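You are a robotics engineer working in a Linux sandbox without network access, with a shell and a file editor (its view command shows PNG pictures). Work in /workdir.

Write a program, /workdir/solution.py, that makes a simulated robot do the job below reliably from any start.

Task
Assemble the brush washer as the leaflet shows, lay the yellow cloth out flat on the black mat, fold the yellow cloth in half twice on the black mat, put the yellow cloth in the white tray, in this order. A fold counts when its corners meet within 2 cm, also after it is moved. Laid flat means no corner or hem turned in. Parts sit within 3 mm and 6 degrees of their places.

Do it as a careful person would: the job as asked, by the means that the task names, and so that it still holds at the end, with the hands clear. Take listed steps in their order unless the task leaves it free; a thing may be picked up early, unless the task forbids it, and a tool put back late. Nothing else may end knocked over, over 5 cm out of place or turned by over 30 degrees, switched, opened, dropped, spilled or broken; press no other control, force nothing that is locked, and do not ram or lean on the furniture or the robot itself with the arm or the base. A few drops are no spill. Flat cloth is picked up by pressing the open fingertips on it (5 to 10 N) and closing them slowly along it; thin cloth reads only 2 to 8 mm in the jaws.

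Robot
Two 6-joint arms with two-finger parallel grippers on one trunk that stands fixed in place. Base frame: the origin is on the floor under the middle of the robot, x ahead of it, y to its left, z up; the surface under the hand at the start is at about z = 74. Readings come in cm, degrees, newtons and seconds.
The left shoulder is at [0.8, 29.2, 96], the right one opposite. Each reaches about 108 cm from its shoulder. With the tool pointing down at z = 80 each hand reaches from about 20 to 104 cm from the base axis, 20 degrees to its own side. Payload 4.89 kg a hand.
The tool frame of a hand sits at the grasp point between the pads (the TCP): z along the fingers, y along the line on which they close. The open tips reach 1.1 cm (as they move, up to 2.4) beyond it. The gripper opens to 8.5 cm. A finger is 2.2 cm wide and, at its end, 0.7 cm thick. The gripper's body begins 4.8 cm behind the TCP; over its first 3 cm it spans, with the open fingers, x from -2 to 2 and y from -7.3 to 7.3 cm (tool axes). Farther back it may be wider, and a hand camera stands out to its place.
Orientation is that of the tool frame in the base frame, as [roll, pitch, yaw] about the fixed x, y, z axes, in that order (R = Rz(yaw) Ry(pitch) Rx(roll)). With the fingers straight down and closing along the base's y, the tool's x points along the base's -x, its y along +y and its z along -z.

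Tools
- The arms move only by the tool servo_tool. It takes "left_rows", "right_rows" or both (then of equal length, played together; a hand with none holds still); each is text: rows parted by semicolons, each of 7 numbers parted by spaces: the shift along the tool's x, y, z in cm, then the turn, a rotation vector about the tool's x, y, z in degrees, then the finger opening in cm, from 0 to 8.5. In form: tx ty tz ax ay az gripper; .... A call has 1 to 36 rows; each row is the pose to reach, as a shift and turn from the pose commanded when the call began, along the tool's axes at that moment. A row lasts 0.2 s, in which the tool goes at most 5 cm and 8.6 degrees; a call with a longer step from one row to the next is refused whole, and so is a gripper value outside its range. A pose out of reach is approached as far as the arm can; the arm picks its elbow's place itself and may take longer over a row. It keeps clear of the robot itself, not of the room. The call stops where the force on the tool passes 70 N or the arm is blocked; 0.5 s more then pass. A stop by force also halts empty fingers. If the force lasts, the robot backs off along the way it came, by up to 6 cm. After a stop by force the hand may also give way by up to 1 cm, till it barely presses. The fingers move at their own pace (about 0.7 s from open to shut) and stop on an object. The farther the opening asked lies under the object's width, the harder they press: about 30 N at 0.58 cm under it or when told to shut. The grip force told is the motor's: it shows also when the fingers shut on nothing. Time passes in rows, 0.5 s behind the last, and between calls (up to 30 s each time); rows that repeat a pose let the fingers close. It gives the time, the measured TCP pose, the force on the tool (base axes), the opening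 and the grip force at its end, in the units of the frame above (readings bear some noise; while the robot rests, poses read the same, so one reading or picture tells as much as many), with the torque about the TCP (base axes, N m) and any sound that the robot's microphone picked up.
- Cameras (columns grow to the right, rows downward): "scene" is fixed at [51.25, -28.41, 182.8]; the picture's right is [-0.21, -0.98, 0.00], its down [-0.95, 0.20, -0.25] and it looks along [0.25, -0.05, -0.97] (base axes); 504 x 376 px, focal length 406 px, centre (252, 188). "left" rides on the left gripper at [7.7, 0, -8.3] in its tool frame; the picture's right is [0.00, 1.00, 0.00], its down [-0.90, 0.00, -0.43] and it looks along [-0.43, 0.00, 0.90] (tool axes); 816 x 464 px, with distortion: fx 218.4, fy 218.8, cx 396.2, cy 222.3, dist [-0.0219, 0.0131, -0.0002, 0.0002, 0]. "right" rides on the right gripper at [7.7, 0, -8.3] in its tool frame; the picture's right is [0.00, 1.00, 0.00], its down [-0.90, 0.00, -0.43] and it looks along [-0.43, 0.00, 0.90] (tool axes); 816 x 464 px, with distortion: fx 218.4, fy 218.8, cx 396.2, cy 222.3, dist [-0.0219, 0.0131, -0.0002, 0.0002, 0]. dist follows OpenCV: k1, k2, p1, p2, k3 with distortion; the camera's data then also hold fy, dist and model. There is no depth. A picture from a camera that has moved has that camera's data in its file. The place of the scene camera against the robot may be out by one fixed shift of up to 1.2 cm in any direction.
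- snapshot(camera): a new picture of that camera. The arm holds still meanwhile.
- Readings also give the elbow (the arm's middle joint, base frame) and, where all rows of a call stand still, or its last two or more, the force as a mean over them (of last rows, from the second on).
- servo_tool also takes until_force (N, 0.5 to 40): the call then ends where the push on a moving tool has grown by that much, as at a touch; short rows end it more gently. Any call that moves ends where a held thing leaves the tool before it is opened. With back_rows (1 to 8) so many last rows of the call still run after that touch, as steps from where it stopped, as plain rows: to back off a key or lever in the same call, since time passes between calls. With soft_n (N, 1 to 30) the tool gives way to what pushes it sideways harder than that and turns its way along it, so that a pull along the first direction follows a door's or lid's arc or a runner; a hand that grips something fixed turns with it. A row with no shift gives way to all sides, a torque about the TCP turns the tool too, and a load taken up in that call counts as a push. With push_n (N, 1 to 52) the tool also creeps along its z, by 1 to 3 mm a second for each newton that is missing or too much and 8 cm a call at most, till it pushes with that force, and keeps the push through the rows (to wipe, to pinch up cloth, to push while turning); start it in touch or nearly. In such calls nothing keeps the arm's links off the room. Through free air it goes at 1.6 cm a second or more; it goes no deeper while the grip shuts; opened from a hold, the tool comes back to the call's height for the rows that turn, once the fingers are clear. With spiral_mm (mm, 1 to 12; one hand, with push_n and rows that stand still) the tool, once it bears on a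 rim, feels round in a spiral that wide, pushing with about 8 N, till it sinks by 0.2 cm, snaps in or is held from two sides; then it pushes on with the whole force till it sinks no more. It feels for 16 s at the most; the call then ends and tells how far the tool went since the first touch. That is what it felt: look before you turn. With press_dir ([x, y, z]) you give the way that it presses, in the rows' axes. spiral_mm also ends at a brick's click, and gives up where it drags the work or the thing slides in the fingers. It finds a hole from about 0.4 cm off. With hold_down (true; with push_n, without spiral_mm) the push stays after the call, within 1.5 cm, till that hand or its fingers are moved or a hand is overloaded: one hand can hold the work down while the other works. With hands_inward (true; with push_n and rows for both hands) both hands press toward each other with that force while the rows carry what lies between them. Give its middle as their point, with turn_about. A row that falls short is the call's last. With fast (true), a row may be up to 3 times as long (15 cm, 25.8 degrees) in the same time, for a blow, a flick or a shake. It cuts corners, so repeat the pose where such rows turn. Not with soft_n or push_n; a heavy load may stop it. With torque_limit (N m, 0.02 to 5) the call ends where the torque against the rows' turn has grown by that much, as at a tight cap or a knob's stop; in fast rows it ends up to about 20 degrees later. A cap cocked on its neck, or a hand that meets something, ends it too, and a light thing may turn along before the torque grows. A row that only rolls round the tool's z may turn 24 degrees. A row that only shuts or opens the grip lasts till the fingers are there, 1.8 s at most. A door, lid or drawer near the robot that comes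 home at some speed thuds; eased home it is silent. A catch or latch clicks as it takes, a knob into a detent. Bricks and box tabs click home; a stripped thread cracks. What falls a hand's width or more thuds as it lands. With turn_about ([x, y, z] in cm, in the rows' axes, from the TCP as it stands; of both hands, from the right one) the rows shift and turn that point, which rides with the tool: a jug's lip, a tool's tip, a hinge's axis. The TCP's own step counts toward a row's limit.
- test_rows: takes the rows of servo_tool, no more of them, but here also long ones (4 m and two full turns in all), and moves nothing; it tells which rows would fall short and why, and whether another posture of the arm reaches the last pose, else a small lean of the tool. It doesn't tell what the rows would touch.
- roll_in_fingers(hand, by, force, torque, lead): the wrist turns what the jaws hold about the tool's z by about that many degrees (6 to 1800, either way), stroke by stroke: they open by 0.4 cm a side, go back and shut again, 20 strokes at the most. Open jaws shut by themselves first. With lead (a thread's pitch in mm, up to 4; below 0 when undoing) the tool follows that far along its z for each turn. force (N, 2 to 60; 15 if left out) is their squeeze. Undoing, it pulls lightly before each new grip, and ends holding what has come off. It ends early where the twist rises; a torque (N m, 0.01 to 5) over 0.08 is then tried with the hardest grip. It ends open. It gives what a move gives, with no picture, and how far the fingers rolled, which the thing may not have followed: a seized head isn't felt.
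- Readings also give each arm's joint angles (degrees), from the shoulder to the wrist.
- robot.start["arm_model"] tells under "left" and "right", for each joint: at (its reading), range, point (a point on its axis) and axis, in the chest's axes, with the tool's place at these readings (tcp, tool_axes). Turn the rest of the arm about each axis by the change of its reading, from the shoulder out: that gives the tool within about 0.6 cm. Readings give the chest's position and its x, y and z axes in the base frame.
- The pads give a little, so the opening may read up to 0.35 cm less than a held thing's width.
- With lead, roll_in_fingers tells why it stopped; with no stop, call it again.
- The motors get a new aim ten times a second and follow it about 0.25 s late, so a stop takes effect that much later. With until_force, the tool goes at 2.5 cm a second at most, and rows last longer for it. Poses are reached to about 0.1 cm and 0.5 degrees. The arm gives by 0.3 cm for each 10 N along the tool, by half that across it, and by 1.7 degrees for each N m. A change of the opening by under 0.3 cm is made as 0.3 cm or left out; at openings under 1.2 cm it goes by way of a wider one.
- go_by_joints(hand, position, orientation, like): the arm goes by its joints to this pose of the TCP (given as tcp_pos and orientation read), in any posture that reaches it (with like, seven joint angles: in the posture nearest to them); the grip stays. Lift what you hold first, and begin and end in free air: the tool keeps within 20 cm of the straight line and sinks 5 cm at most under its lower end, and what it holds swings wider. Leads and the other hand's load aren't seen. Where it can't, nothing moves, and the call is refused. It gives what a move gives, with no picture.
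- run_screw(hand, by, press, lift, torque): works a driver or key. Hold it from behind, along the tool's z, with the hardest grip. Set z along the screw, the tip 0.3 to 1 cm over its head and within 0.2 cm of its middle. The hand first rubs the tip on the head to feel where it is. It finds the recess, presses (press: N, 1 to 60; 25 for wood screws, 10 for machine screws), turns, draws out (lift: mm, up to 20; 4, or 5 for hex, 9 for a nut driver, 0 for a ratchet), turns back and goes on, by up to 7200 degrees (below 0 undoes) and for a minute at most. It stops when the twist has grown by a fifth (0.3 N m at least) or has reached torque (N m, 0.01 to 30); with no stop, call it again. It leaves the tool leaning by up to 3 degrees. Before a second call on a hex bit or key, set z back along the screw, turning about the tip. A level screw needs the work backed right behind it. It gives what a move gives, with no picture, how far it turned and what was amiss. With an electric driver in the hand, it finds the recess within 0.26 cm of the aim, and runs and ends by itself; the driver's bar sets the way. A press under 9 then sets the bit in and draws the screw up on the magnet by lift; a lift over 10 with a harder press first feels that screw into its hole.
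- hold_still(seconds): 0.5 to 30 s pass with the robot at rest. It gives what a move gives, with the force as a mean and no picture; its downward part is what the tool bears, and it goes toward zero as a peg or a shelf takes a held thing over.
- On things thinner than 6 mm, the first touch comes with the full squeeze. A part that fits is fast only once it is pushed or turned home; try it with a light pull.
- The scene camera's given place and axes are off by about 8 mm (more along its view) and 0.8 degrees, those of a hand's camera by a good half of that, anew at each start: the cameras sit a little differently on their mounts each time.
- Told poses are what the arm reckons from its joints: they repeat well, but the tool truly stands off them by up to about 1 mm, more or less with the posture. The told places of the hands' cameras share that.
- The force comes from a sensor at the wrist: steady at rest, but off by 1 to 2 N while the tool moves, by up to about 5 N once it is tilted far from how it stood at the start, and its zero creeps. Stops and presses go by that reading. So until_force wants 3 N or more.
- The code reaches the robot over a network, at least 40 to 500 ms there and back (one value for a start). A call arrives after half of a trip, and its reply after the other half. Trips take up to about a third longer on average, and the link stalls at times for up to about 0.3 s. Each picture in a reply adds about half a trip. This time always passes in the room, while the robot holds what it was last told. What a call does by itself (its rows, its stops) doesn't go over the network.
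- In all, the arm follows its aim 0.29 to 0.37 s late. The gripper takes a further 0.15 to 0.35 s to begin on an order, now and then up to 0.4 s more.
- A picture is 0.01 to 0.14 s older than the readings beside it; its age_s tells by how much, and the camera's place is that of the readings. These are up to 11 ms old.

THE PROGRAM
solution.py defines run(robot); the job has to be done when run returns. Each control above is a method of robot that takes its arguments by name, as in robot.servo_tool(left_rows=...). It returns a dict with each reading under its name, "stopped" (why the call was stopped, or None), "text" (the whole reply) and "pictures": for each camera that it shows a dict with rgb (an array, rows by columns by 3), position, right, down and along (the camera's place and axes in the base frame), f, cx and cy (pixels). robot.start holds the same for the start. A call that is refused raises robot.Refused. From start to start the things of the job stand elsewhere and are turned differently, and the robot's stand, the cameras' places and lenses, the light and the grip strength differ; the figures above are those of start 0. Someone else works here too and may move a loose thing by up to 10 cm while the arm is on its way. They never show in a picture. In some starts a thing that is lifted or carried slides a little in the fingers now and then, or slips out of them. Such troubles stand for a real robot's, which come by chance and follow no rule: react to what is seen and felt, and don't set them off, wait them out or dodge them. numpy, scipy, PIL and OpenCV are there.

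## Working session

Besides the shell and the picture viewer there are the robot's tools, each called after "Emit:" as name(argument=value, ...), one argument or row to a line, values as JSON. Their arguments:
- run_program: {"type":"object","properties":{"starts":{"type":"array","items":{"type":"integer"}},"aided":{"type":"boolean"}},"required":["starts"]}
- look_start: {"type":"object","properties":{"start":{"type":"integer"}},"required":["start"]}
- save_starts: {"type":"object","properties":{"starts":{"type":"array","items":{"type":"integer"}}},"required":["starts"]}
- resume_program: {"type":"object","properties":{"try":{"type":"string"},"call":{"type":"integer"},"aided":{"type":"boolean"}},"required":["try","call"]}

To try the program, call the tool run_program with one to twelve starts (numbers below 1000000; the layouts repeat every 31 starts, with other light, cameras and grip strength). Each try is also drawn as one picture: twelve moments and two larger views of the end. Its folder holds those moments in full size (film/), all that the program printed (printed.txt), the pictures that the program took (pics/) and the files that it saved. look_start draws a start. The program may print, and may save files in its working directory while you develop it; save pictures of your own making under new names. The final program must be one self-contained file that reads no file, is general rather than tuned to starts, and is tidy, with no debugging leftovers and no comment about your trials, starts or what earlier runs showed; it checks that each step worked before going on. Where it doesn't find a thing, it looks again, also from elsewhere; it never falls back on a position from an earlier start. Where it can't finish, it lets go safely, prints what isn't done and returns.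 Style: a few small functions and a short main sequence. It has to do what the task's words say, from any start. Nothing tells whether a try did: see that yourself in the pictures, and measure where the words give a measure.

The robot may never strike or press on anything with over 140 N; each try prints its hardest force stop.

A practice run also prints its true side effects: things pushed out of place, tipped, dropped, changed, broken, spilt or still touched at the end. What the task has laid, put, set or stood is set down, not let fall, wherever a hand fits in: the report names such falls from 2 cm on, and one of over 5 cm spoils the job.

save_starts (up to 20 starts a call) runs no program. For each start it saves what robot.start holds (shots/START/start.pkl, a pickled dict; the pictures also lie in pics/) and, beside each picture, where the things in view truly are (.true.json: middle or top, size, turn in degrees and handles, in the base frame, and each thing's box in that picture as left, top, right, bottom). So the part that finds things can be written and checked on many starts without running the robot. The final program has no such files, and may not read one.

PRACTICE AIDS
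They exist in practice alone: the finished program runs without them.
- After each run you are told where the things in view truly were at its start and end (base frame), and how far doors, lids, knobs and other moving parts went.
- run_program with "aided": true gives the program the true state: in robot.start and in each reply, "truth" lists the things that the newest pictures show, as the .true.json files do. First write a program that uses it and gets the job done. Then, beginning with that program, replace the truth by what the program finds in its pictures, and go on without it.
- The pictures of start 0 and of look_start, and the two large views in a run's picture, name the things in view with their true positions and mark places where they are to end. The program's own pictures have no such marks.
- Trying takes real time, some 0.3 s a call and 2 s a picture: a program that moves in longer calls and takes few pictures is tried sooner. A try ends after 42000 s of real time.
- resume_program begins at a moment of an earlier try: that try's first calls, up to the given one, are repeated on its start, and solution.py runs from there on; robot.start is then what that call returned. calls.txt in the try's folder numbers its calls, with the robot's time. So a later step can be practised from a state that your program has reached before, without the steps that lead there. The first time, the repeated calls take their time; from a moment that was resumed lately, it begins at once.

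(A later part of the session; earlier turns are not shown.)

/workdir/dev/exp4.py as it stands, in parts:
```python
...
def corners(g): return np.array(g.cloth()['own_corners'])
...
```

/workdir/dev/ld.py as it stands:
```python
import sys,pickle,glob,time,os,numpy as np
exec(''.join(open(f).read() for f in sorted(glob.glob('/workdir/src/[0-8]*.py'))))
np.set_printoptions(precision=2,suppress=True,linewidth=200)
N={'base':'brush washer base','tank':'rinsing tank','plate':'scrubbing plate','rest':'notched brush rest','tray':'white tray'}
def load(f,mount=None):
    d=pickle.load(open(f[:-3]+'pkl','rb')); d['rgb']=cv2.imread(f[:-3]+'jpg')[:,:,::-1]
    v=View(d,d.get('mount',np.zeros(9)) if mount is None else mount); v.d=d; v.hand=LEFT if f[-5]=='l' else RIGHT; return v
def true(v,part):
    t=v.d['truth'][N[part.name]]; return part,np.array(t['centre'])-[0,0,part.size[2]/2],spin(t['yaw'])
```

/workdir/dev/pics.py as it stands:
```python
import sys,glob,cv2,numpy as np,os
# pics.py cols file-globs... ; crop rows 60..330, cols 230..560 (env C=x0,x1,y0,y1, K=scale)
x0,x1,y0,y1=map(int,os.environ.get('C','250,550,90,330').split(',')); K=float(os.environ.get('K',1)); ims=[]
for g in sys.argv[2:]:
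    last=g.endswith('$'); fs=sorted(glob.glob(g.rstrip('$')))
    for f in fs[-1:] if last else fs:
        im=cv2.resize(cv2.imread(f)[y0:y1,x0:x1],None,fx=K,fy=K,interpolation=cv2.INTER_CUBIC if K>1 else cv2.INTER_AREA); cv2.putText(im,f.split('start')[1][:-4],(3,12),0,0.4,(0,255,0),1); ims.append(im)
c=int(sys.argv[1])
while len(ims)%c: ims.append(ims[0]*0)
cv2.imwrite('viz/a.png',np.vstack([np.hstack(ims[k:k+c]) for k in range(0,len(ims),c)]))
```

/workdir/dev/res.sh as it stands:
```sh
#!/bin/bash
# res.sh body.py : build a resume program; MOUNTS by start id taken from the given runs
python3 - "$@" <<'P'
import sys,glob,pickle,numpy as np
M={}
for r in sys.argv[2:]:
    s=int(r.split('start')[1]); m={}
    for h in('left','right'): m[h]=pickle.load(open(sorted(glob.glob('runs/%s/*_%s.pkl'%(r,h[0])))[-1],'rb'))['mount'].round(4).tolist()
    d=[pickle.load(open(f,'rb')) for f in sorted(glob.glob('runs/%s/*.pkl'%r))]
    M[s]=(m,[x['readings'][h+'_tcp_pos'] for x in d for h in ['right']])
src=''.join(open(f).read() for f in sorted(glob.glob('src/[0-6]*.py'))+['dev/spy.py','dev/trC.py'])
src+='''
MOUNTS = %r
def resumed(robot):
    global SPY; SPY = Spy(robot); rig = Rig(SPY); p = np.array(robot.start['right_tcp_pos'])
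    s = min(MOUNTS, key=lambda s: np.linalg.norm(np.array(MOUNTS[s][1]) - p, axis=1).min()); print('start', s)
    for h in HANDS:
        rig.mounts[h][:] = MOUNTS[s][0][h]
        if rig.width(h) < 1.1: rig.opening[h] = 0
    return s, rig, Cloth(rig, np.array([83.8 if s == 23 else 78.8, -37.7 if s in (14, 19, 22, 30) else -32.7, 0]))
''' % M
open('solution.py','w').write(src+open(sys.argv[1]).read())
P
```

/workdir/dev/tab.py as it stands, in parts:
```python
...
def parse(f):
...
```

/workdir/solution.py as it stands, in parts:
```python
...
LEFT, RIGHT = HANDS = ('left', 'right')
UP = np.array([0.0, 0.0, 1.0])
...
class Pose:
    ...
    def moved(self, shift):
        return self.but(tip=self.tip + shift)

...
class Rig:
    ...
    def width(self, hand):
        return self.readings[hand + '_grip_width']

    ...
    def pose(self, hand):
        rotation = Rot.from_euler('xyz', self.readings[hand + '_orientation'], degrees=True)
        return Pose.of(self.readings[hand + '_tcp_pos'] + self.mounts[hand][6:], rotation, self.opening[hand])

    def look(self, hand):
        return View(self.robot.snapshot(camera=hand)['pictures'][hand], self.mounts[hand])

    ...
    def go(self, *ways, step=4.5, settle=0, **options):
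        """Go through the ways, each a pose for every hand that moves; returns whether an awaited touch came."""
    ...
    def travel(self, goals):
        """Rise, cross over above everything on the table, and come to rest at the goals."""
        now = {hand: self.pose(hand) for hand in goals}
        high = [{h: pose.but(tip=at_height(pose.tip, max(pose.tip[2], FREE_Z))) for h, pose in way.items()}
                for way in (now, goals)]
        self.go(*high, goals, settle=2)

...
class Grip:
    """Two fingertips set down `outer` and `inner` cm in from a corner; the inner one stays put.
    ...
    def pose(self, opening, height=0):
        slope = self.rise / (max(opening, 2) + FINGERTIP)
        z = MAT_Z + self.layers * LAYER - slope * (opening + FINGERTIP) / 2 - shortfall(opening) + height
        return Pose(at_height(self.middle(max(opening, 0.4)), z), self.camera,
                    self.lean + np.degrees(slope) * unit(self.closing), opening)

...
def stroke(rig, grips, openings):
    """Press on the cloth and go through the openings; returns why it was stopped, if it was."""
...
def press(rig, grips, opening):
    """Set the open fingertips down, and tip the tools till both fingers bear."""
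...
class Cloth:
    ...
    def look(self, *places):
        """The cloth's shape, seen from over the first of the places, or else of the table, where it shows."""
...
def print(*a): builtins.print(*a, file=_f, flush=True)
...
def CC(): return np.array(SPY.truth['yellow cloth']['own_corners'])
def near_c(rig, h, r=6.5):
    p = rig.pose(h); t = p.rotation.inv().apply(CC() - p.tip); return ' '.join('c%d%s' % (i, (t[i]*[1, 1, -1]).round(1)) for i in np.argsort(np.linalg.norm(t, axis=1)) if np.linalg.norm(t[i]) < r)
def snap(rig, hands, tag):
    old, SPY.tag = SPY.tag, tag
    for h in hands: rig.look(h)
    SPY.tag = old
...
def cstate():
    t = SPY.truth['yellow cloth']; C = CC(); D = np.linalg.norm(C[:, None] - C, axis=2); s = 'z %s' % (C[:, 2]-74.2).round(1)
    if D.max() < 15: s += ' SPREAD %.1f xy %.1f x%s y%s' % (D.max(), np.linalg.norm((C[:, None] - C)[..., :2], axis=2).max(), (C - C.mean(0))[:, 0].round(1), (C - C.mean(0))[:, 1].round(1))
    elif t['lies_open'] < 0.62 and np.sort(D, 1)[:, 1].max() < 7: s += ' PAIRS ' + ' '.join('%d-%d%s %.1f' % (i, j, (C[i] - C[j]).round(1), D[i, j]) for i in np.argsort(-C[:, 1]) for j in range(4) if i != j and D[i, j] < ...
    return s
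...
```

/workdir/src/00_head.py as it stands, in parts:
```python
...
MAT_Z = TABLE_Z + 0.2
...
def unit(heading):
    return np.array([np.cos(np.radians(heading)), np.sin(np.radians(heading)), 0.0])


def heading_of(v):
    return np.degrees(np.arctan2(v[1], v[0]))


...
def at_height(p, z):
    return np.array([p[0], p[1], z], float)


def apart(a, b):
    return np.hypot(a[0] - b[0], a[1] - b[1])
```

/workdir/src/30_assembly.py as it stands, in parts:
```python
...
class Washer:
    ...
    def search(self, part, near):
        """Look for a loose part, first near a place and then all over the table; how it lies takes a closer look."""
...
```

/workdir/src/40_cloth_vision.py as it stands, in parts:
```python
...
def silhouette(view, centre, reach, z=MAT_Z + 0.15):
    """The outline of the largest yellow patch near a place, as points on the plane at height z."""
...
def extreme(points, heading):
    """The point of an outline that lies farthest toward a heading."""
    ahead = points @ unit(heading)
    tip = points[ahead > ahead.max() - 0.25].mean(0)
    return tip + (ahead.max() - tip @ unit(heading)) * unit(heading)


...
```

View /workdir/viz/a.png

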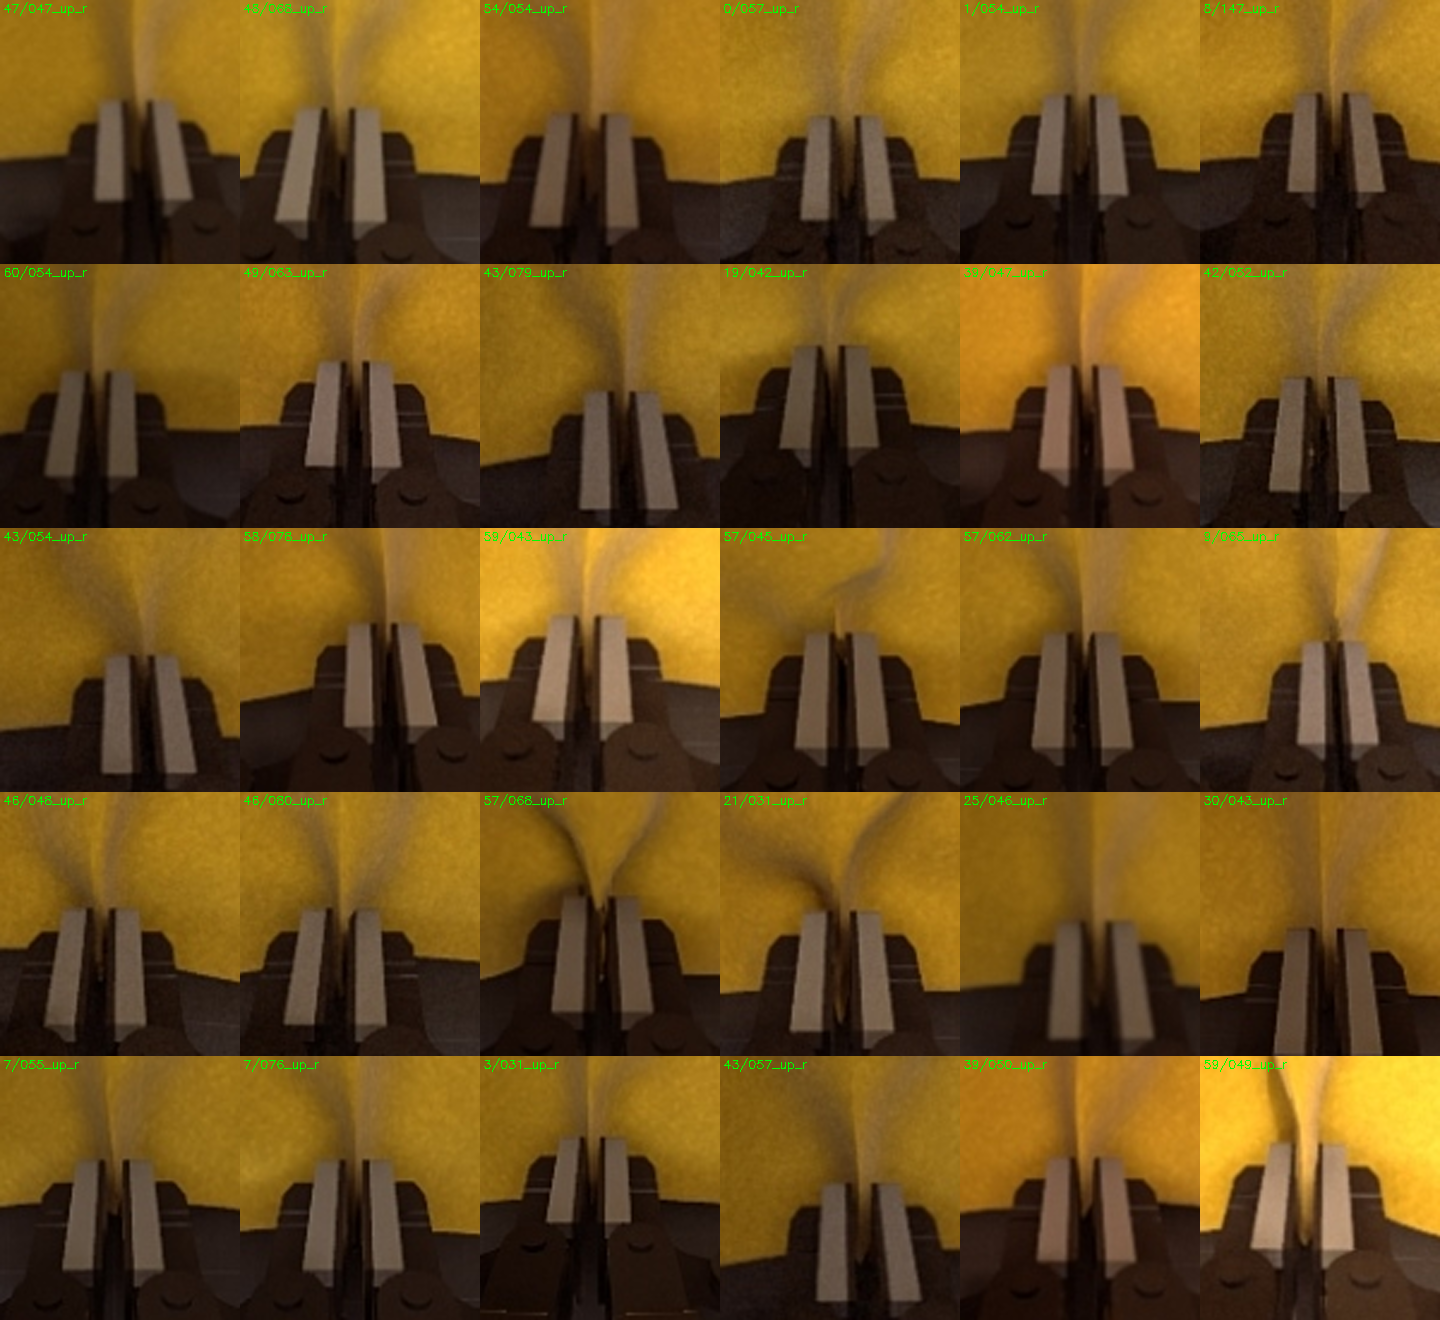

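```bash
cd /workdir
grep -h "true" runs/032_start{47,48,60,39}/log.txt | sed -E 's/.*miss/miss/' | tail -12; cat src/15_rig.py | sed -n 1,169p; sed -n 1,6p runs/029_start24/log.txt | cut -c1-200
```

```text
miss [0.3 0.4 0.3 1. ] true [0.3 0.7 0.7 1.6] z [0.1 1.1 1.1 0.2] [0 1 2 3]
miss [0.3 0.4 0.4 0.6] true [0.3 0.6 0.8 1. ] z [0.1 1.1 1.  0.5] [0 1 2 3]
miss [0.2 0.3 0.4 0.5] true [0.3 0.7 0.7 1. ] z [0.1 1.2 1.  0.5] [0 1 2 3]
miss [0.3 0.4 0.1 1.6] true [0.3 0.6 0.8 2.2] z [0.1 1.1 1.6 1. ] [0 1 2 3]
miss [0.4 0.3 0.2 0.9] true [0.3 0.6 0.9 1.4] z [0.1 1.1 1.6 0.2] [0 1 2 3]
miss [0.2 0.5 0.  0.4] true [0.3 0.7 0.7 0.9] z [0.1 1.1 1.6 0.6] [0 1 2 3]
miss [0.6 0.4 0.4 1.5] true [0.5 0.6 1.4 2.2] z [0.1 1.  1.8 1. ] [0 1 2 3]
miss [0.6 0.3 0.6 0.7] true [0.5 0.5 1.5 1.2] z [0.1 1.  1.8 0.2] [0 1 2 3]
miss [0.3 0.3 0.2 0.3] true [0.3 0.4 0.7 0.8] z [0.1 1.1 1.2 0.7] [0 1 2 3]
miss [0.5 0.6 0.3 1.5] true [0.3 0.9 0.5 2.1] z [0.2 1.1 0.5 1. ] [0 1 2 3]
miss [0.2 0.3 0.3 0.6] true [0.1 0.6 0.3 0.9] z [0.2 1.  0.3 0.3] [0 1 2 3]
miss [0.1 0.3 0.1 0.3] true [-0.   0.6  0.2  0.5] z [0.2 1.  0.3 0.7] [0 1 2 3]


# ---------------------------------------------------------------- moving the hands

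SHOULDER = {LEFT: np.array([6.0, 42.0, 96.0]), RIGHT: np.array([6.0, -42.0, 96.0])}
FINGER = 2.37
FULL_STRETCH, FULL_ROLL = 80.0, 170.0
FREE_Z = TABLE_Z + 12


def tilt(lean):
    return Rot.from_rotvec([lean[1], -lean[0], 0], degrees=True)


class Pose:
    """A hand's pose: where its shut fingertips are, the heading of its camera's side, and its opening.

    `lean` is a level vector, in degrees, toward which the fingers are tipped from straight down.
    """

    def __init__(self, tip, heading, lean=(0, 0, 0), opening=0.0):
        self.tip, self.heading, self.lean, self.opening = np.array(tip, float), heading, np.array(lean, float), opening
        self.rotation = tilt(self.lean) * Rot.from_euler('xz', [180, heading], degrees=True)
        x, _, z = self.rotation.as_matrix().T
        self.tcp = self.tip - FINGER * z + 1.1 * abs(x[2]) * UP

    @staticmethod
    def of(tcp, rotation, opening):
        x, _, z = rotation.as_matrix().T
        lean = np.degrees(np.arccos(np.clip(-z[2], -1, 1))) * unit(heading_of(z))
        return Pose(tcp + FINGER * z - 1.1 * abs(x[2]) * UP, heading_of(tilt(lean).inv().apply(x)), lean, opening)

    def but(self, **changes):
        return Pose(**{**{k: getattr(self, k) for k in ('tip', 'heading', 'lean', 'opening')}, **changes})

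    def moved(self, shift):
        return self.but(tip=self.tip + shift)

    def backed(self, distance):
        return self.moved(self.rotation.apply([0, 0, -distance]))

    def toward(self, goal, share):
        mixed = (getattr(self, k) * (1 - share) + getattr(goal, k) * share for k in ('tip', 'heading', 'lean'))
        return Pose(*mixed, goal.opening)


def arm_at(hand, pose):
    """How far the arm is stretched, how far its wrist is rolled, and the camera's heading with no roll."""
    x, _, z = pose.rotation.as_matrix().T
    wrist = pose.tcp - 24.2 * z - SHOULDER[hand]
    swing = heading_of(wrist) + np.degrees(np.arcsin(13.4 / np.hypot(*wrist[:2]))) * (1 if hand == LEFT else -1)
    link = np.cross(z, unit(swing + 90))
    link /= np.linalg.norm(link)
    forearm = wrist - 10 * link
    return np.hypot(forearm @ unit(swing), forearm[2]), heading_of([-x @ link, np.cross(link, x) @ z]), swing + 180


def reaches(hand, pose):
    stretch, roll, _ = arm_at(hand, pose)
    return stretch < FULL_STRETCH and abs(roll) < FULL_ROLL


def suited(hand, pose, toward=None, spare=0):
    """The pose leaned outward as far as the reach asks, with its heading counted as the wrist rolls."""
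    toward = heading_of(pose.tip - SHOULDER[hand]) if toward is None else toward
    for extra in range(50):
        leaned = pose.but(lean=pose.lean + extra * unit(toward))
        stretch, roll, home = arm_at(hand, leaned)
        if stretch + spare < FULL_STRETCH + 0.6:
            return leaned.but(heading=home + roll + wrap(pose.heading - home - roll))
    raise Failed(f'the {hand} hand cannot reach {pose.tip.round()}')


def other(hand):
    return LEFT if hand == RIGHT else RIGHT


class Rig:
    """The robot, with its latest readings and what is known about its cameras."""

    def __init__(self, robot):
        self.robot, self.readings = robot, robot.start
        self.mounts = {hand: np.zeros(9) for hand in HANDS}
        self.opening = {hand: float(np.clip(self.width(hand), 0, 8.5)) for hand in HANDS}

    def width(self, hand):
        return self.readings[hand + '_grip_width']

    def wrench(self, hand):
        return np.array([self.readings[hand + '_ft_force'], self.readings[hand + '_moment']])

    def pose(self, hand):
        rotation = Rot.from_euler('xyz', self.readings[hand + '_orientation'], degrees=True)
        return Pose.of(self.readings[hand + '_tcp_pos'] + self.mounts[hand][6:], rotation, self.opening[hand])

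    def look(self, hand):
        return View(self.robot.snapshot(camera=hand)['pictures'][hand], self.mounts[hand])

    def play(self, rows, **options):
        """One call through a list of poses for each hand; returns why it was stopped, if it was."""
        for hand, poses in rows.items():
            now = self.pose(hand)
            back = now.rotation.inv()
            numbers = [(*back.apply(p.tcp - now.tcp), *(back * p.rotation).as_rotvec(degrees=True), p.opening)
                       for p in poses]
            options[hand + '_rows'] = ';'.join(' '.join(f'{n:.3f}' for n in row) for row in numbers)
        try:
            self.readings = self.robot.servo_tool(**options)
        except self.robot.Refused as refusal:
            raise Failed(f'a move was refused: {refusal}')
        self.opening.update({hand: poses[-1].opening for hand, poses in rows.items()})
        return self.readings['stopped']

    def go(self, *ways, step=4.5, settle=0, **options):
        """Go through the ways, each a pose for every hand that moves; returns whether an awaited touch came."""
        last = {hand: suited(hand, self.pose(hand)) for hand in ways[0]}
        rows = []
        for way in ways:
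            goal = {hand: suited(hand, way[hand]) for hand in last}
            turn = max(abs(goal[h].heading - last[h].heading) + np.linalg.norm(goal[h].lean - last[h].lean) for h in last)
            shift = max(np.linalg.norm(goal[h].tip - last[h].tip) for h in last)
            count = int(max(turn / 8, shift / step)) + 1
            rows += [{h: last[h].toward(goal[h], (k + 1) / count) for h in last} for k in range(count)]
            last = goal
        rows += [last] * settle
        for first in range(0, len(rows), 36):
            part, widths = rows[first:first + 36], {hand: self.width(hand) for hand in last}
            stopped = self.play({hand: [row[hand] for row in part] for hand in last}, **options) or ''
            if 'as much as was asked' in stopped:
                return True
            if 'left the tool' in stopped and all(self.width(h) > min(widths[h] - 0.15, 7) for h in last):
                rest = rows[first + int(re.search(r'row (\d+)', stopped)[1]):]
                return bool(rest) and self.go(*rest, step=step, **options)
            if stopped or max(np.linalg.norm(self.pose(h).tip - part[-1][h].tip) for h in last) > 1.5:
                raise Failed(stopped or 'a hand fell short of its pose')
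        return False

    def travel(self, goals):
        """Rise, cross over above everything on the table, and come to rest at the goals."""
        now = {hand: self.pose(hand) for hand in goals}
        high = [{h: pose.but(tip=at_height(pose.tip, max(pose.tip[2], FREE_Z))) for h, pose in way.items()}
                for way in (now, goals)]
        self.go(*high, goals, settle=2)

    def look_from(self, hand, tip, heading, lean=(0, 0, 0)):
        self.travel({hand: Pose(tip, heading, lean, 8.5), other(hand): PARKED[other(hand)]})
        return self.look(hand)

    def set_opening(self, hand, opening):
        self.play({hand: [self.pose(hand).but(opening=opening)] * 2})


PARKED = {LEFT: Pose((52, 38, 98), 160, opening=8.5), RIGHT: Pose((60, -55, 98), 190, opening=8.5)}


def survey(rig):
    """Find the mat and set both cameras against it; returns the mat and the views of the parts beside it."""
    for place in ((79, -33, 100), (72, -20, 108), (72, -48, 108)):
        views = [rig.look_from(RIGHT, place, 180)]
        mat = find_mat(views[0])
        if mat is not None:
            break
    else:
        raise Failed('the black mat was not found')
    stops = [(RIGHT, -6, -6, 18, 100), (RIGHT, -4, 8, 23, 310), (RIGHT, -8, 26, 13, 190), (RIGHT, -8, 30, 15, 270),
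             (RIGHT, 7, 30, 17, 250), (LEFT, 6, 34, 16, 90), (LEFT, -9, 34, 15, 90), (LEFT, -10, 28, 21, 20),
             (LEFT, -10, 20, 13, 110), (LEFT, -8, 26, 24, 190)]
    views += [rig.look_from(hand, (mat[0] + x, mat[1] + y, TABLE_Z + z), heading) for hand, x, y, z, heading in stops]
    return calibrate(views, rig.mounts, mat), views[4:8]
SLACK 3.6 0.9 (4.4, {})
#24 t55 look open 0.33 share 0.35 z [0.4 0.1 0.1 0.2]
#32 t68 pinch_once r w0.20 c3[ 0.1 -0.1 -0. ] (0.05:0.3)
#37 t75 fetch 
#39 t78 look open 0.45 share 0.45 z [0.6 0.1 0.1 0.6]
#48 t92 pinch_once l w0.23 c3[ 0.1 -0.2  0.8] (0.09:0.4) | r w0.16 c2[ 0.2 -0.1 -0.2] (0.05:0.2)
```

```bash
cd /workdir && cat > dev/r9.py <<'E'
def arch(rig, corner, outward, by, outer=0.75, inner=3.9, back=True):
    grip = Grip(RIGHT, corner, outward + 180, 180, outer, inner); o = grip.opening
    rig.travel({RIGHT: grip.pose(o, 3)})
    press(rig, {RIGHT: grip}, o)
    stroke(rig, {RIGHT: grip}, [*np.linspace(o, o - by, int(by / 0.39) + 1)[1:], o - by, o - by]); snap(rig, [RIGHT], 'arch'); w = rig.width(RIGHT); mid = near_c(rig, RIGHT)
    if back: stroke(rig, {RIGHT: grip}, [*np.linspace(o - by, o, int(by / 0.39) + 1)[1:], o, o])
    rig.go({RIGHT: rig.pose(RIGHT).moved(4 * UP)}, step=1); snap(rig, [RIGHT], 'after')
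    print('#%d arch by %.1f w %.2f mid %s ->' % (SPY.n, by, w, mid), cstate(), (CC() - C0)[:, :2].round(1).tolist())
def run(robot):
    global C0
    s, rig, c = resumed(robot)
    shape = c.look(); C0 = CC()
    for by in (0.4, 0.8, 1.3): arch(rig, shape.corners[1], shape.outward[1], by)
    arch(rig, shape.corners[2], shape.outward[2], 0.8)
    shape = c.look()
E
dev/res.sh dev/r9.py 029_start24 && python3 -c "import ast;ast.parse(open('solution.py').read())" && tail -5 solution.py
```

```text
    s, rig, c = resumed(robot)
    shape = c.look(); C0 = CC()
    for by in (0.4, 0.8, 1.3): arch(rig, shape.corners[1], shape.outward[1], by)
    arch(rig, shape.corners[2], shape.outward[2], 0.8)
    shape = c.look()
```

Emit:
resume_program(
  try="029_start24",
  call=56,
  aided=true,
)

```text
start 24: the program ran to its end; ended at 169 s after 40 calls; force stops 0; side effects: none; picture: runs/033_start24/film.png
truly, at the start (base frame, cm): brush washer base middle [62.8, -8.1, 75.1], turned -179.0 degrees; rinsing tank middle [79.1, -2.5, 76.2], turned -82.0 degrees; scrubbing plate middle [69.9, 11.1, 76.9], turned 108.0 degrees; notched brush rest middle [69.4, 0.4, 76.0], turned 97.0 degrees; yellow cloth middle [79.3, -35.6, 76.0], its own corners [[78.9, -32.8, 74.6], [84.4, -36.6, 74.3], [73.1, -44.7, 74.3], [66.3, -28.5, 74.4]], 33% lying open; black mat top [78.8, -32.7, 74.2], turned -90.0 degrees; white tray top [81.8, -70.2, 74.4], turned -83.0 degrees; white tray middle [81.8, -70.2, 75.0], turned -83.0 degrees
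truly, at the end (base frame, cm): brush washer base middle [62.8, -8.1, 75.1], turned -179.0 degrees; rinsing tank middle [79.1, -2.5, 76.2], turned -82.0 degrees; scrubbing plate middle [69.9, 11.1, 76.9], turned 108.0 degrees; notched brush rest middle [69.4, 0.4, 76.0], turned 97.0 degrees; yellow cloth middle [77.1, -28.2, 74.3], its own corners [[62.9, -13.0, 74.3], [62.3, -42.1, 74.3], [91.1, -42.8, 74.9], [91.0, -15.6, 75.2]], 99% lying open; black mat top [78.8, -32.7, 74.2], turned -90.0 degrees; white tray top [81.8, -70.2, 74.4], turned -83.0 degrees; brush washer leaflet middle [111.2, -19.9, 87.3], turned -84.0 degrees
```

```bash
cd /workdir; cat runs/033_start24/log.txt | cut -c1-250; C=310,490,170,320 K=2 python3 dev/pics.py 4 'runs/033_start24/*_a*_r.jpg'
```

```text
start 24
#2 t117 look open 1.00 share 1.02 sides [29.3 29.7 30.  29.8] miss [0.2 0.3 0.  1.8] true [0.1 0.4 0.6 2.5] z [0.1 0.8 1.3 1. ] [0 1 2 3]
#11 arch by 0.4 w 2.72 mid c1[-0.3 -1.8 -0.2] -> z [0.1 0.8 1.3 1. ] [[0.0, 0.0], [0.0, 0.1], [0.0, 0.0], [0.0, 0.0]]
#20 arch by 0.8 w 2.16 mid c1[-0.3 -1.5 -0.3] -> z [0.1 0.1 1.3 1. ] [[0.0, 0.0], [0.0, -0.1], [0.0, 0.0], [0.0, 0.0]]
#29 arch by 1.3 w 1.73 mid c1[-0.2 -1.3 -0.3] -> z [0.1 0.1 1.3 1. ] [[0.0, 0.0], [0.0, 0.1], [0.0, 0.0], [0.0, 0.0]]
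#38 arch by 0.8 w 2.36 mid c2[-0.3 -1.5 -0.3] -> z [0.1 0.1 0.7 1. ] [[0.4, -0.3], [0.3, -0.3], [0.2, -0.2], [0.2, -0.3]]
#40 t169 look open 0.99 share 1.02 sides [29.3 29.8 30.  29.6] miss [0.2 0.6 0.6 1.8] true [0.1 0.4 0.8 2.5] z [0.1 0.1 0.7 1. ] [0 1 2 3]
```

View /workdir/viz/a.png

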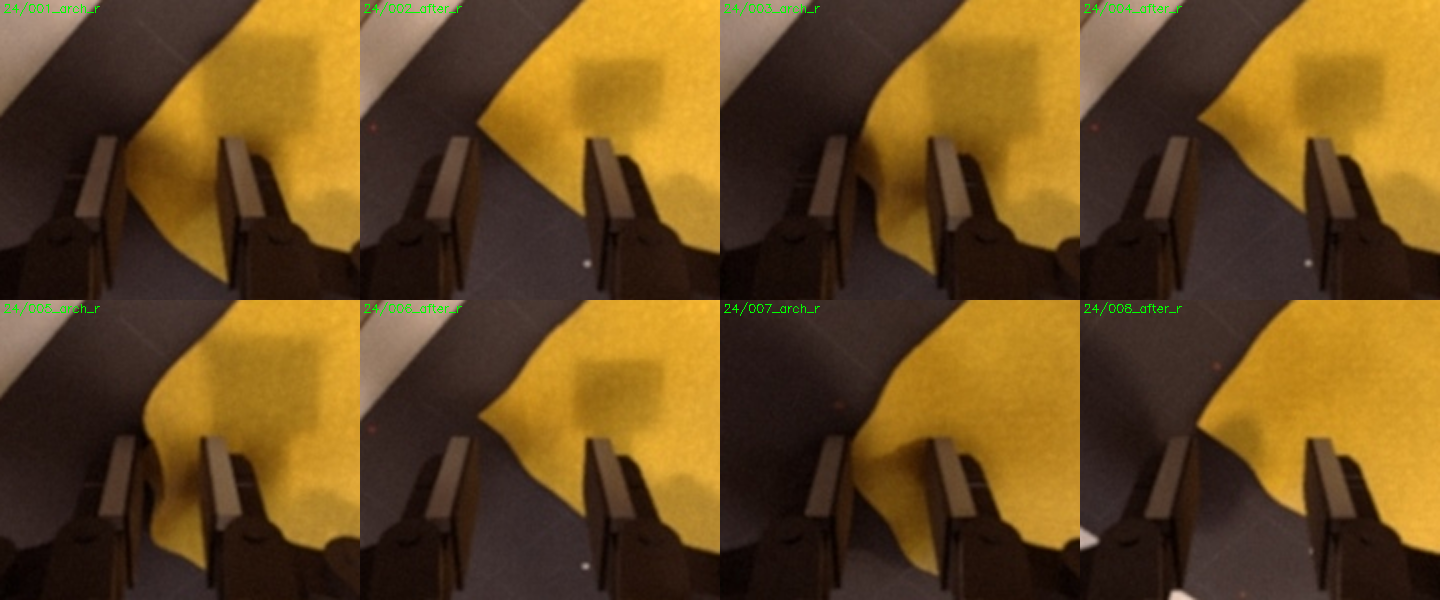

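```bash
cd /workdir
cat > dev/t_tip.py <<'E'
exec(open('/workdir/dev/ld.py').read())
out=[]
for f in sorted(glob.glob('/workdir/runs/033_start24/*after_r.jpg')+glob.glob('/workdir/runs/03[02]_start*/*_pinch_r.jpg')):
    v=load(f); t=v.d['cloth']; C=np.array(t['own_corners']); tip=v.d['tip']
    k=np.linalg.norm((C-tip)[:,:2],axis=1).argmin()
    if apart(C[k],tip)>2.6 or np.ptp(C,axis=0).max()<10 or np.sort(np.linalg.norm(C-C[k],axis=1))[1]<8: continue
    y=v.told_axes[:,0]; y=y*np.sign(y@(C[k]-tip)); o=heading_of(y)
    try: P=silhouette(v,at_height(C[k],MAT_Z),8,MAT_Z+.15)
    except Failed: continue
    d=P-C[k]; P=P[(abs(d@unit(o))<2.5)&(abs(d@unit(o+90))<1.8)]
    if not len(P): continue
    e=extreme(P,o)-C[k]; out.append((C[k,2]-MAT_Z,e@unit(o),f[14:-4],k,t['lies_open']))
for z,e,f,k,op in sorted(out): print('%.1f:%.2f(c%d %.1f)'%(z,e,k,op),end=' ')
E
python3 dev/t_tip.py
```

```text
0.1:-0.20(c1 1.0) 0.1:-0.17(c1 1.0) 0.1:-0.14(c2 0.4) 0.1:-0.10(c2 0.4) 0.1:-0.05(c2 0.5) 0.1:-0.04(c2 0.5) 0.1:-0.03(c3 0.3) 0.1:-0.01(c2 0.5) 0.1:-0.01(c2 0.5) 0.1:-0.00(c2 0.5) 0.1:0.00(c2 0.3) 0.1:0.01(c3 0.3) 0.1:0.03(c3 0.3) 0.1:0.04(c2 0.4) 0.1:0.05(c2 0.7) 0.1:0.05(c2 0.4) 0.1:0.06(c3 0.3) 0.1:0.09(c3 0.3) 0.1:0.09(c2 0.5) 0.1:0.12(c0 0.8) 0.1:0.17(c2 0.3) 0.1:0.20(c2 0.3) 0.1:0.70(c2 0.3) 0.1:0.87(c2 0.4) 0.1:1.12(c2 0.4) 0.1:1.29(c2 0.4) 0.1:1.37(c2 0.3) 0.1:1.52(c2 0.4) 0.1:1.52(c2 0.4) 0.1:1.62(c2 0.4) 0.1:2.42(c3 0.7) 0.2:-0.12(c3 0.3) 0.2:-0.10(c3 0.3) 0.2:-0.07(c3 0.3) 0.2:-0.01(c3 0.3) 0.2:0.00(c2 0.4) 0.2:0.00(c3 0.3) 0.2:0.06(c3 0.3) 0.2:0.09(c3 0.3) 0.2:0.09(c3 0.3) 0.2:0.10(c3 0.3) 0.2:0.11(c3 1.0) 0.2:0.11(c3 0.3) 0.2:0.12(c3 0.3) 0.2:0.16(c3 0.3) 0.2:0.16(c3 0.3) 0.2:0.24(c3 0.3) 0.3:-0.02(c2 0.3) 0.3:0.08(c3 0.3) 0.3:0.13(c3 0.3) 0.3:0.22(c3 0.6) 0.5:-0.05(c2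 0.3) 0.6:-0.05(c2 0.4) 0.6:0.09(c1 0.9) 0.7:-0.06(c3 0.9) 0.7:0.06(c2 1.0) 0.8:-0.11(c1 1.0) 0.8:0.03(c3 0.9) 1.2:0.08(c0 1.0) 1.5:-0.03(c0 1.0) 1.9:0.14(c3 0.3) 1.9:0.54(c3 1.0) 
```

```bash
cd /workdir && cat > dev/t_pk.py <<'E'
import re,glob,numpy as np
for f in sorted(glob.glob('/workdir/runs/02[389]_start*/log.txt')+glob.glob('/workdir/runs/03[02]_start*/log.txt')):
    L=open(f).read().split('\n'); cur=None
    def out():
        if cur and len(cur)>2: print(' | '.join(cur[:2]+cur[2:4]+cur[-1:]*(len(cur)>4)))
    for l in L:
        m=re.search(r'ridge w([\d.]+)',l)
        if m: out(); cur=[f[14:-8].replace('_start','_').ljust(6),m[1]]
        m=re.search(r'share ([\d.]+) sides \[([^\]]*)\].*SPREAD ([\d.]+) xy ([\d.]+)',l)
        if m and cur:
            s=np.array(m[2].split(),float); cur.append('y%.1f/%.1f x%.1f/%.1f xy%s'%(s[0],s[2],s[1],s[3],m[4]))
        if 'not neat' in l: out(); cur=None
    out()
E
python3 dev/t_pk.py
```

```text
023_10 | 0.40 | y15.0/14.6 x14.8/14.8 xy1.6 | y15.0/14.7 x14.9/14.6 xy0.9 | y16.5/15.0 x14.8/15.0 xy2.1
023_13 | 0.53 | y14.9/14.7 x14.7/14.8 xy0.9 | y15.0/14.8 x14.6/14.8 xy1.0 | y14.8/14.6 x14.8/15.1 xy0.8
023_2  | 0.48 | y15.0/14.7 x14.7/14.9 xy1.5 | y15.0/14.7 x14.7/15.0 xy1.8 | y15.2/14.9 x14.9/15.1 xy1.6
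023_20 | 0.45 | y14.8/14.7 x14.9/14.9 xy1.1 | y15.0/14.7 x15.0/14.2 xy1.1 | y15.1/14.9 x15.1/14.8 xy0.9
023_21 | 0.44 | y15.2/14.4 x14.7/14.9 xy1.9 | y15.2/14.4 x14.7/14.9 xy2.1 | y15.3/14.3 x14.5/15.5 xy1.7
023_25 | 0.53 | y15.5/14.7 x14.7/15.3 xy1.6 | y15.7/14.5 x14.8/15.0 xy1.1 | y15.2/14.2 x14.6/15.4 xy1.2
023_3  | 0.47 | y15.0/14.5 x14.7/14.9 xy2.0 | y14.9/14.7 x14.8/14.7 xy1.4 | y15.3/14.5 x14.6/15.3 xy1.1
023_6  | 0.41 | y15.7/14.4 x15.0/14.8 xy2.2 | y15.7/14.4 x15.0/14.8 xy1.9 | y15.9/14.1 x14.6/15.4 xy1.9
028_13 | 0.47 | y16.8/14.6 x15.0/14.4 xy3.1 | y16.7/14.8 x15.2/13.9 xy3.6 | y16.8/14.8 x15.1/14.1 xy3.5
028_2  | 0.40 | y15.2/14.4 x14.7/15.0 xy1.7 | y15.3/14.4 x14.7/15.0 xy1.7 | y16.1/14.5 x14.7/14.9 xy1.6
028_20 | 0.80 | y15.9/15.3 x14.2/16.8 xy4.8 | y16.3/15.1 x14.5/15.3 xy3.5 | y15.4/15.6 x14.0/16.3 xy2.9
028_21 | 0.44 | y15.7/14.5 x14.9/14.8 xy1.9 | y15.7/14.5 x14.8/14.9 xy1.9 | y16.3/14.8 x14.7/15.3 xy2.2
028_24 | 1.15 | y17.5/14.4 x14.3/16.0 xy4.0 | y17.3/14.6 x14.5/15.9 xy4.0 | y17.3/14.5 x14.4/16.1 xy4.0
028_25 | 0.49 | y15.3/14.7 x14.8/15.2 xy0.9 | y15.3/14.7 x14.9/15.2 xy0.9 | y14.9/14.4 x15.0/15.1 xy1.1
028_3  | 0.43 | y14.8/14.5 x14.8/14.7 xy1.5 | y14.8/14.9 x14.7/14.5 xy1.1 | y16.6/14.7 x14.7/15.1 xy2.4
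028_30 | 0.49 | y15.4/14.7 x14.8/15.4 xy1.8 | y15.7/14.6 x15.2/14.6 xy1.5 | y15.8/14.6 x15.2/14.6 xy1.5
028_4  | 0.44 | y15.5/14.4 x14.7/14.9 xy1.9 | y15.5/14.4 x14.7/15.0 xy1.9 | y15.5/14.4 x14.6/15.1 xy1.6
028_6  | 0.43 | y15.0/14.6 x14.8/14.9 xy1.6 | y15.1/14.7 x14.7/14.9 xy1.1 | y15.4/14.0 x14.7/15.1 xy1.2
029_10 | 0.40 | y15.3/14.6 x14.8/14.8 xy2.0 | y14.9/14.9 x14.9/14.7 xy1.3 | y16.2/12.9 x14.3/15.4 xy2.3
029_13 | 0.45 | y14.9/14.7 x14.7/14.7 xy1.3 | y15.0/14.8 x14.7/14.9 xy1.0 | y14.7/15.0 x14.2/14.8 xy1.2
029_14 | 0.40 | y15.0/14.8 x14.7/15.3 xy1.6 | y15.2/14.8 x15.2/14.7 xy2.0 | y14.7/15.4 x14.0/15.1 xy1.7
029_2  | 0.44 | y14.8/14.9 x14.8/14.9 xy1.1 | y15.2/14.9 x15.0/13.7 xy0.8 | y14.1/14.9 x13.9/14.7 xy0.6
029_20 | 0.45 | y15.3/14.7 x14.8/15.0 xy1.1 | y15.5/14.7 x15.0/14.5 xy0.8 | y14.7/15.3 x13.5/15.8 xy1.3
029_21 | 0.85 | y16.1/14.3 x14.7/15.4 xy3.4 | y16.1/14.3 x14.8/15.0 xy3.2 | y16.1/14.3 x14.9/14.9 xy3.1
029_24 | 0.43 | y15.2/14.8 x14.9/14.8 xy1.1 | y15.4/14.8 x15.0/14.7 xy0.9 | y14.7/15.3 x13.5/15.1 xy1.0
029_25 | 1.15 | y16.5/14.4 x14.6/15.5 xy3.3
029_3  | 0.47 | y14.9/14.6 x14.6/14.8 xy1.5 | y14.8/14.8 x14.8/14.7 xy0.9 | y14.3/15.2 x13.4/16.6 xy2.2
029_30 | 0.99 | y21.5/13.3 x19.8/13.3 xy14.3
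029_4  | 0.44 | y15.3/14.7 x14.7/15.1 xy1.0 | y15.5/14.8 x14.9/14.7 xy1.3 | y14.8/15.0 x14.2/14.8 xy1.3
029_6  | 0.41 | y15.1/14.6 x14.8/14.9 xy1.8 | y15.1/14.7 x14.7/15.0 xy1.4 | y14.5/15.4 x13.8/15.7 xy1.3
030_0  | 0.47 | y15.0/14.8 x14.9/14.9 xy0.9 | y15.0/14.9 x15.0/14.7 xy1.0 | y14.6/14.7 x14.1/14.8 xy1.2
030_1  | 0.44 | y15.1/14.7 x14.8/14.9 xy0.8 | y15.2/14.7 x14.9/15.0 xy0.5 | y14.7/15.1 x14.0/15.1 xy0.9
030_19 | 0.48 | y15.7/14.5 x14.8/14.9 xy0.9 | y15.6/14.8 x14.8/14.8 xy1.4 | y13.8/15.3 x13.7/15.0 xy0.8
030_21 | 0.44 | y15.3/14.6 x14.9/14.8 xy1.8 | y15.0/14.9 x14.9/14.8 xy1.3 | y14.5/15.5 x13.9/15.5 xy1.1
030_23 | 0.42 | y15.6/14.5 x14.9/14.8 xy1.8 | y15.5/14.6 x15.0/14.2 xy1.3 | y13.7/15.7 x13.6/16.1 xy1.6
030_25 | 0.49 | y15.2/15.1 x14.9/15.1 xy1.1 | y15.5/15.0 x15.1/14.2 xy0.7
030_30 | 0.49 | y14.8/14.8 x14.7/15.0 xy0.7 | y14.8/14.9 x14.9/14.8 xy1.0 | y14.6/14.9 x14.0/15.2 xy1.2
030_7  | 0.44 | y15.1/14.6 x14.8/14.6 xy1.6 | y15.4/14.5 x15.1/14.2 xy0.9
030_8  | 0.53 | y15.1/14.7 x14.8/14.9 xy1.0 | y15.1/14.8 x14.7/15.0 xy0.5 | y14.5/15.4 x14.0/15.1 xy1.1
030_9  | 0.48 | y15.0/14.7 x14.7/15.1 xy1.2 | y15.1/14.8 x14.9/14.8 xy1.6 | y13.8/15.5 x13.3/14.9 xy2.1
032_39 | 0.48 | y15.1/14.8 x14.8/14.9 xy1.0 | y15.3/15.0 x14.8/14.7 xy0.8 | y15.3/15.0 x14.9/14.7 xy0.7
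032_42 | 0.46 | y15.0/14.6 x14.6/14.9 xy1.3 | y15.1/14.6 x14.8/14.4 xy0.9 | y15.0/14.7 x14.8/14.4 xy1.0
032_43 | 0.48 | y14.8/15.1 x14.7/15.1 xy1.5 | y15.1/14.9 x15.0/14.4 xy0.9 | y14.9/15.0 x14.9/14.9 xy1.3
032_46 | 0.35 | y15.3/15.4 x15.9/16.1 xy4.3 | y15.9/15.3 x16.2/15.4 xy3.7 | y15.8/15.3 x16.2/15.5 xy3.7
032_46 | 0.35 | y16.1/14.5 x14.5/16.7 xy4.6 | y15.9/14.6 x15.0/15.1 xy3.3 | y16.0/14.5 x15.0/15.1 xy3.4
032_47 | 0.48 | y15.0/14.9 x14.9/15.1 xy1.0 | y14.9/15.0 x14.9/15.0 xy0.8 | y14.9/15.0 x15.0/14.9 xy0.8
032_48 | 0.49 | y15.0/14.8 x14.8/14.8 xy1.1 | y14.8/14.9 x14.8/14.8 xy0.8 | y14.8/14.9 x14.8/14.8 xy0.8
032_49 | 0.45 | y15.2/14.7 x14.9/14.6 xy0.8 | y15.5/14.6 x15.1/14.0 xy0.8 | y15.2/14.8 x14.9/14.3 xy0.9
032_54 | 0.43 | y15.0/14.9 x15.0/14.9 xy1.7 | y15.3/14.7 x15.1/14.5 xy1.5 | y15.2/14.8 x15.0/14.8 xy1.6
032_57 | 0.33 | y15.3/14.5 x14.4/16.4 xy2.5 | y15.4/14.5 x14.7/15.3 xy1.7 | y15.4/14.6 x14.7/15.5 xy1.6
032_58 | 0.43 | y14.8/15.0 x14.7/14.9 xy1.0 | y15.0/15.0 x14.9/14.6 xy0.7 | y15.0/15.0 x14.9/14.6 xy0.6
032_59 | 0.41 | y15.1/14.7 x14.6/15.0 xy1.3 | y15.0/15.0 x14.5/15.1 xy0.9 | y15.1/15.0 x14.8/15.0 xy1.2
032_60 | 0.45 | y15.0/14.8 x14.8/14.9 xy0.9 | y15.1/14.8 x14.8/14.8 xy0.6 | y15.0/14.9 x14.8/14.8 xy0.7
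```

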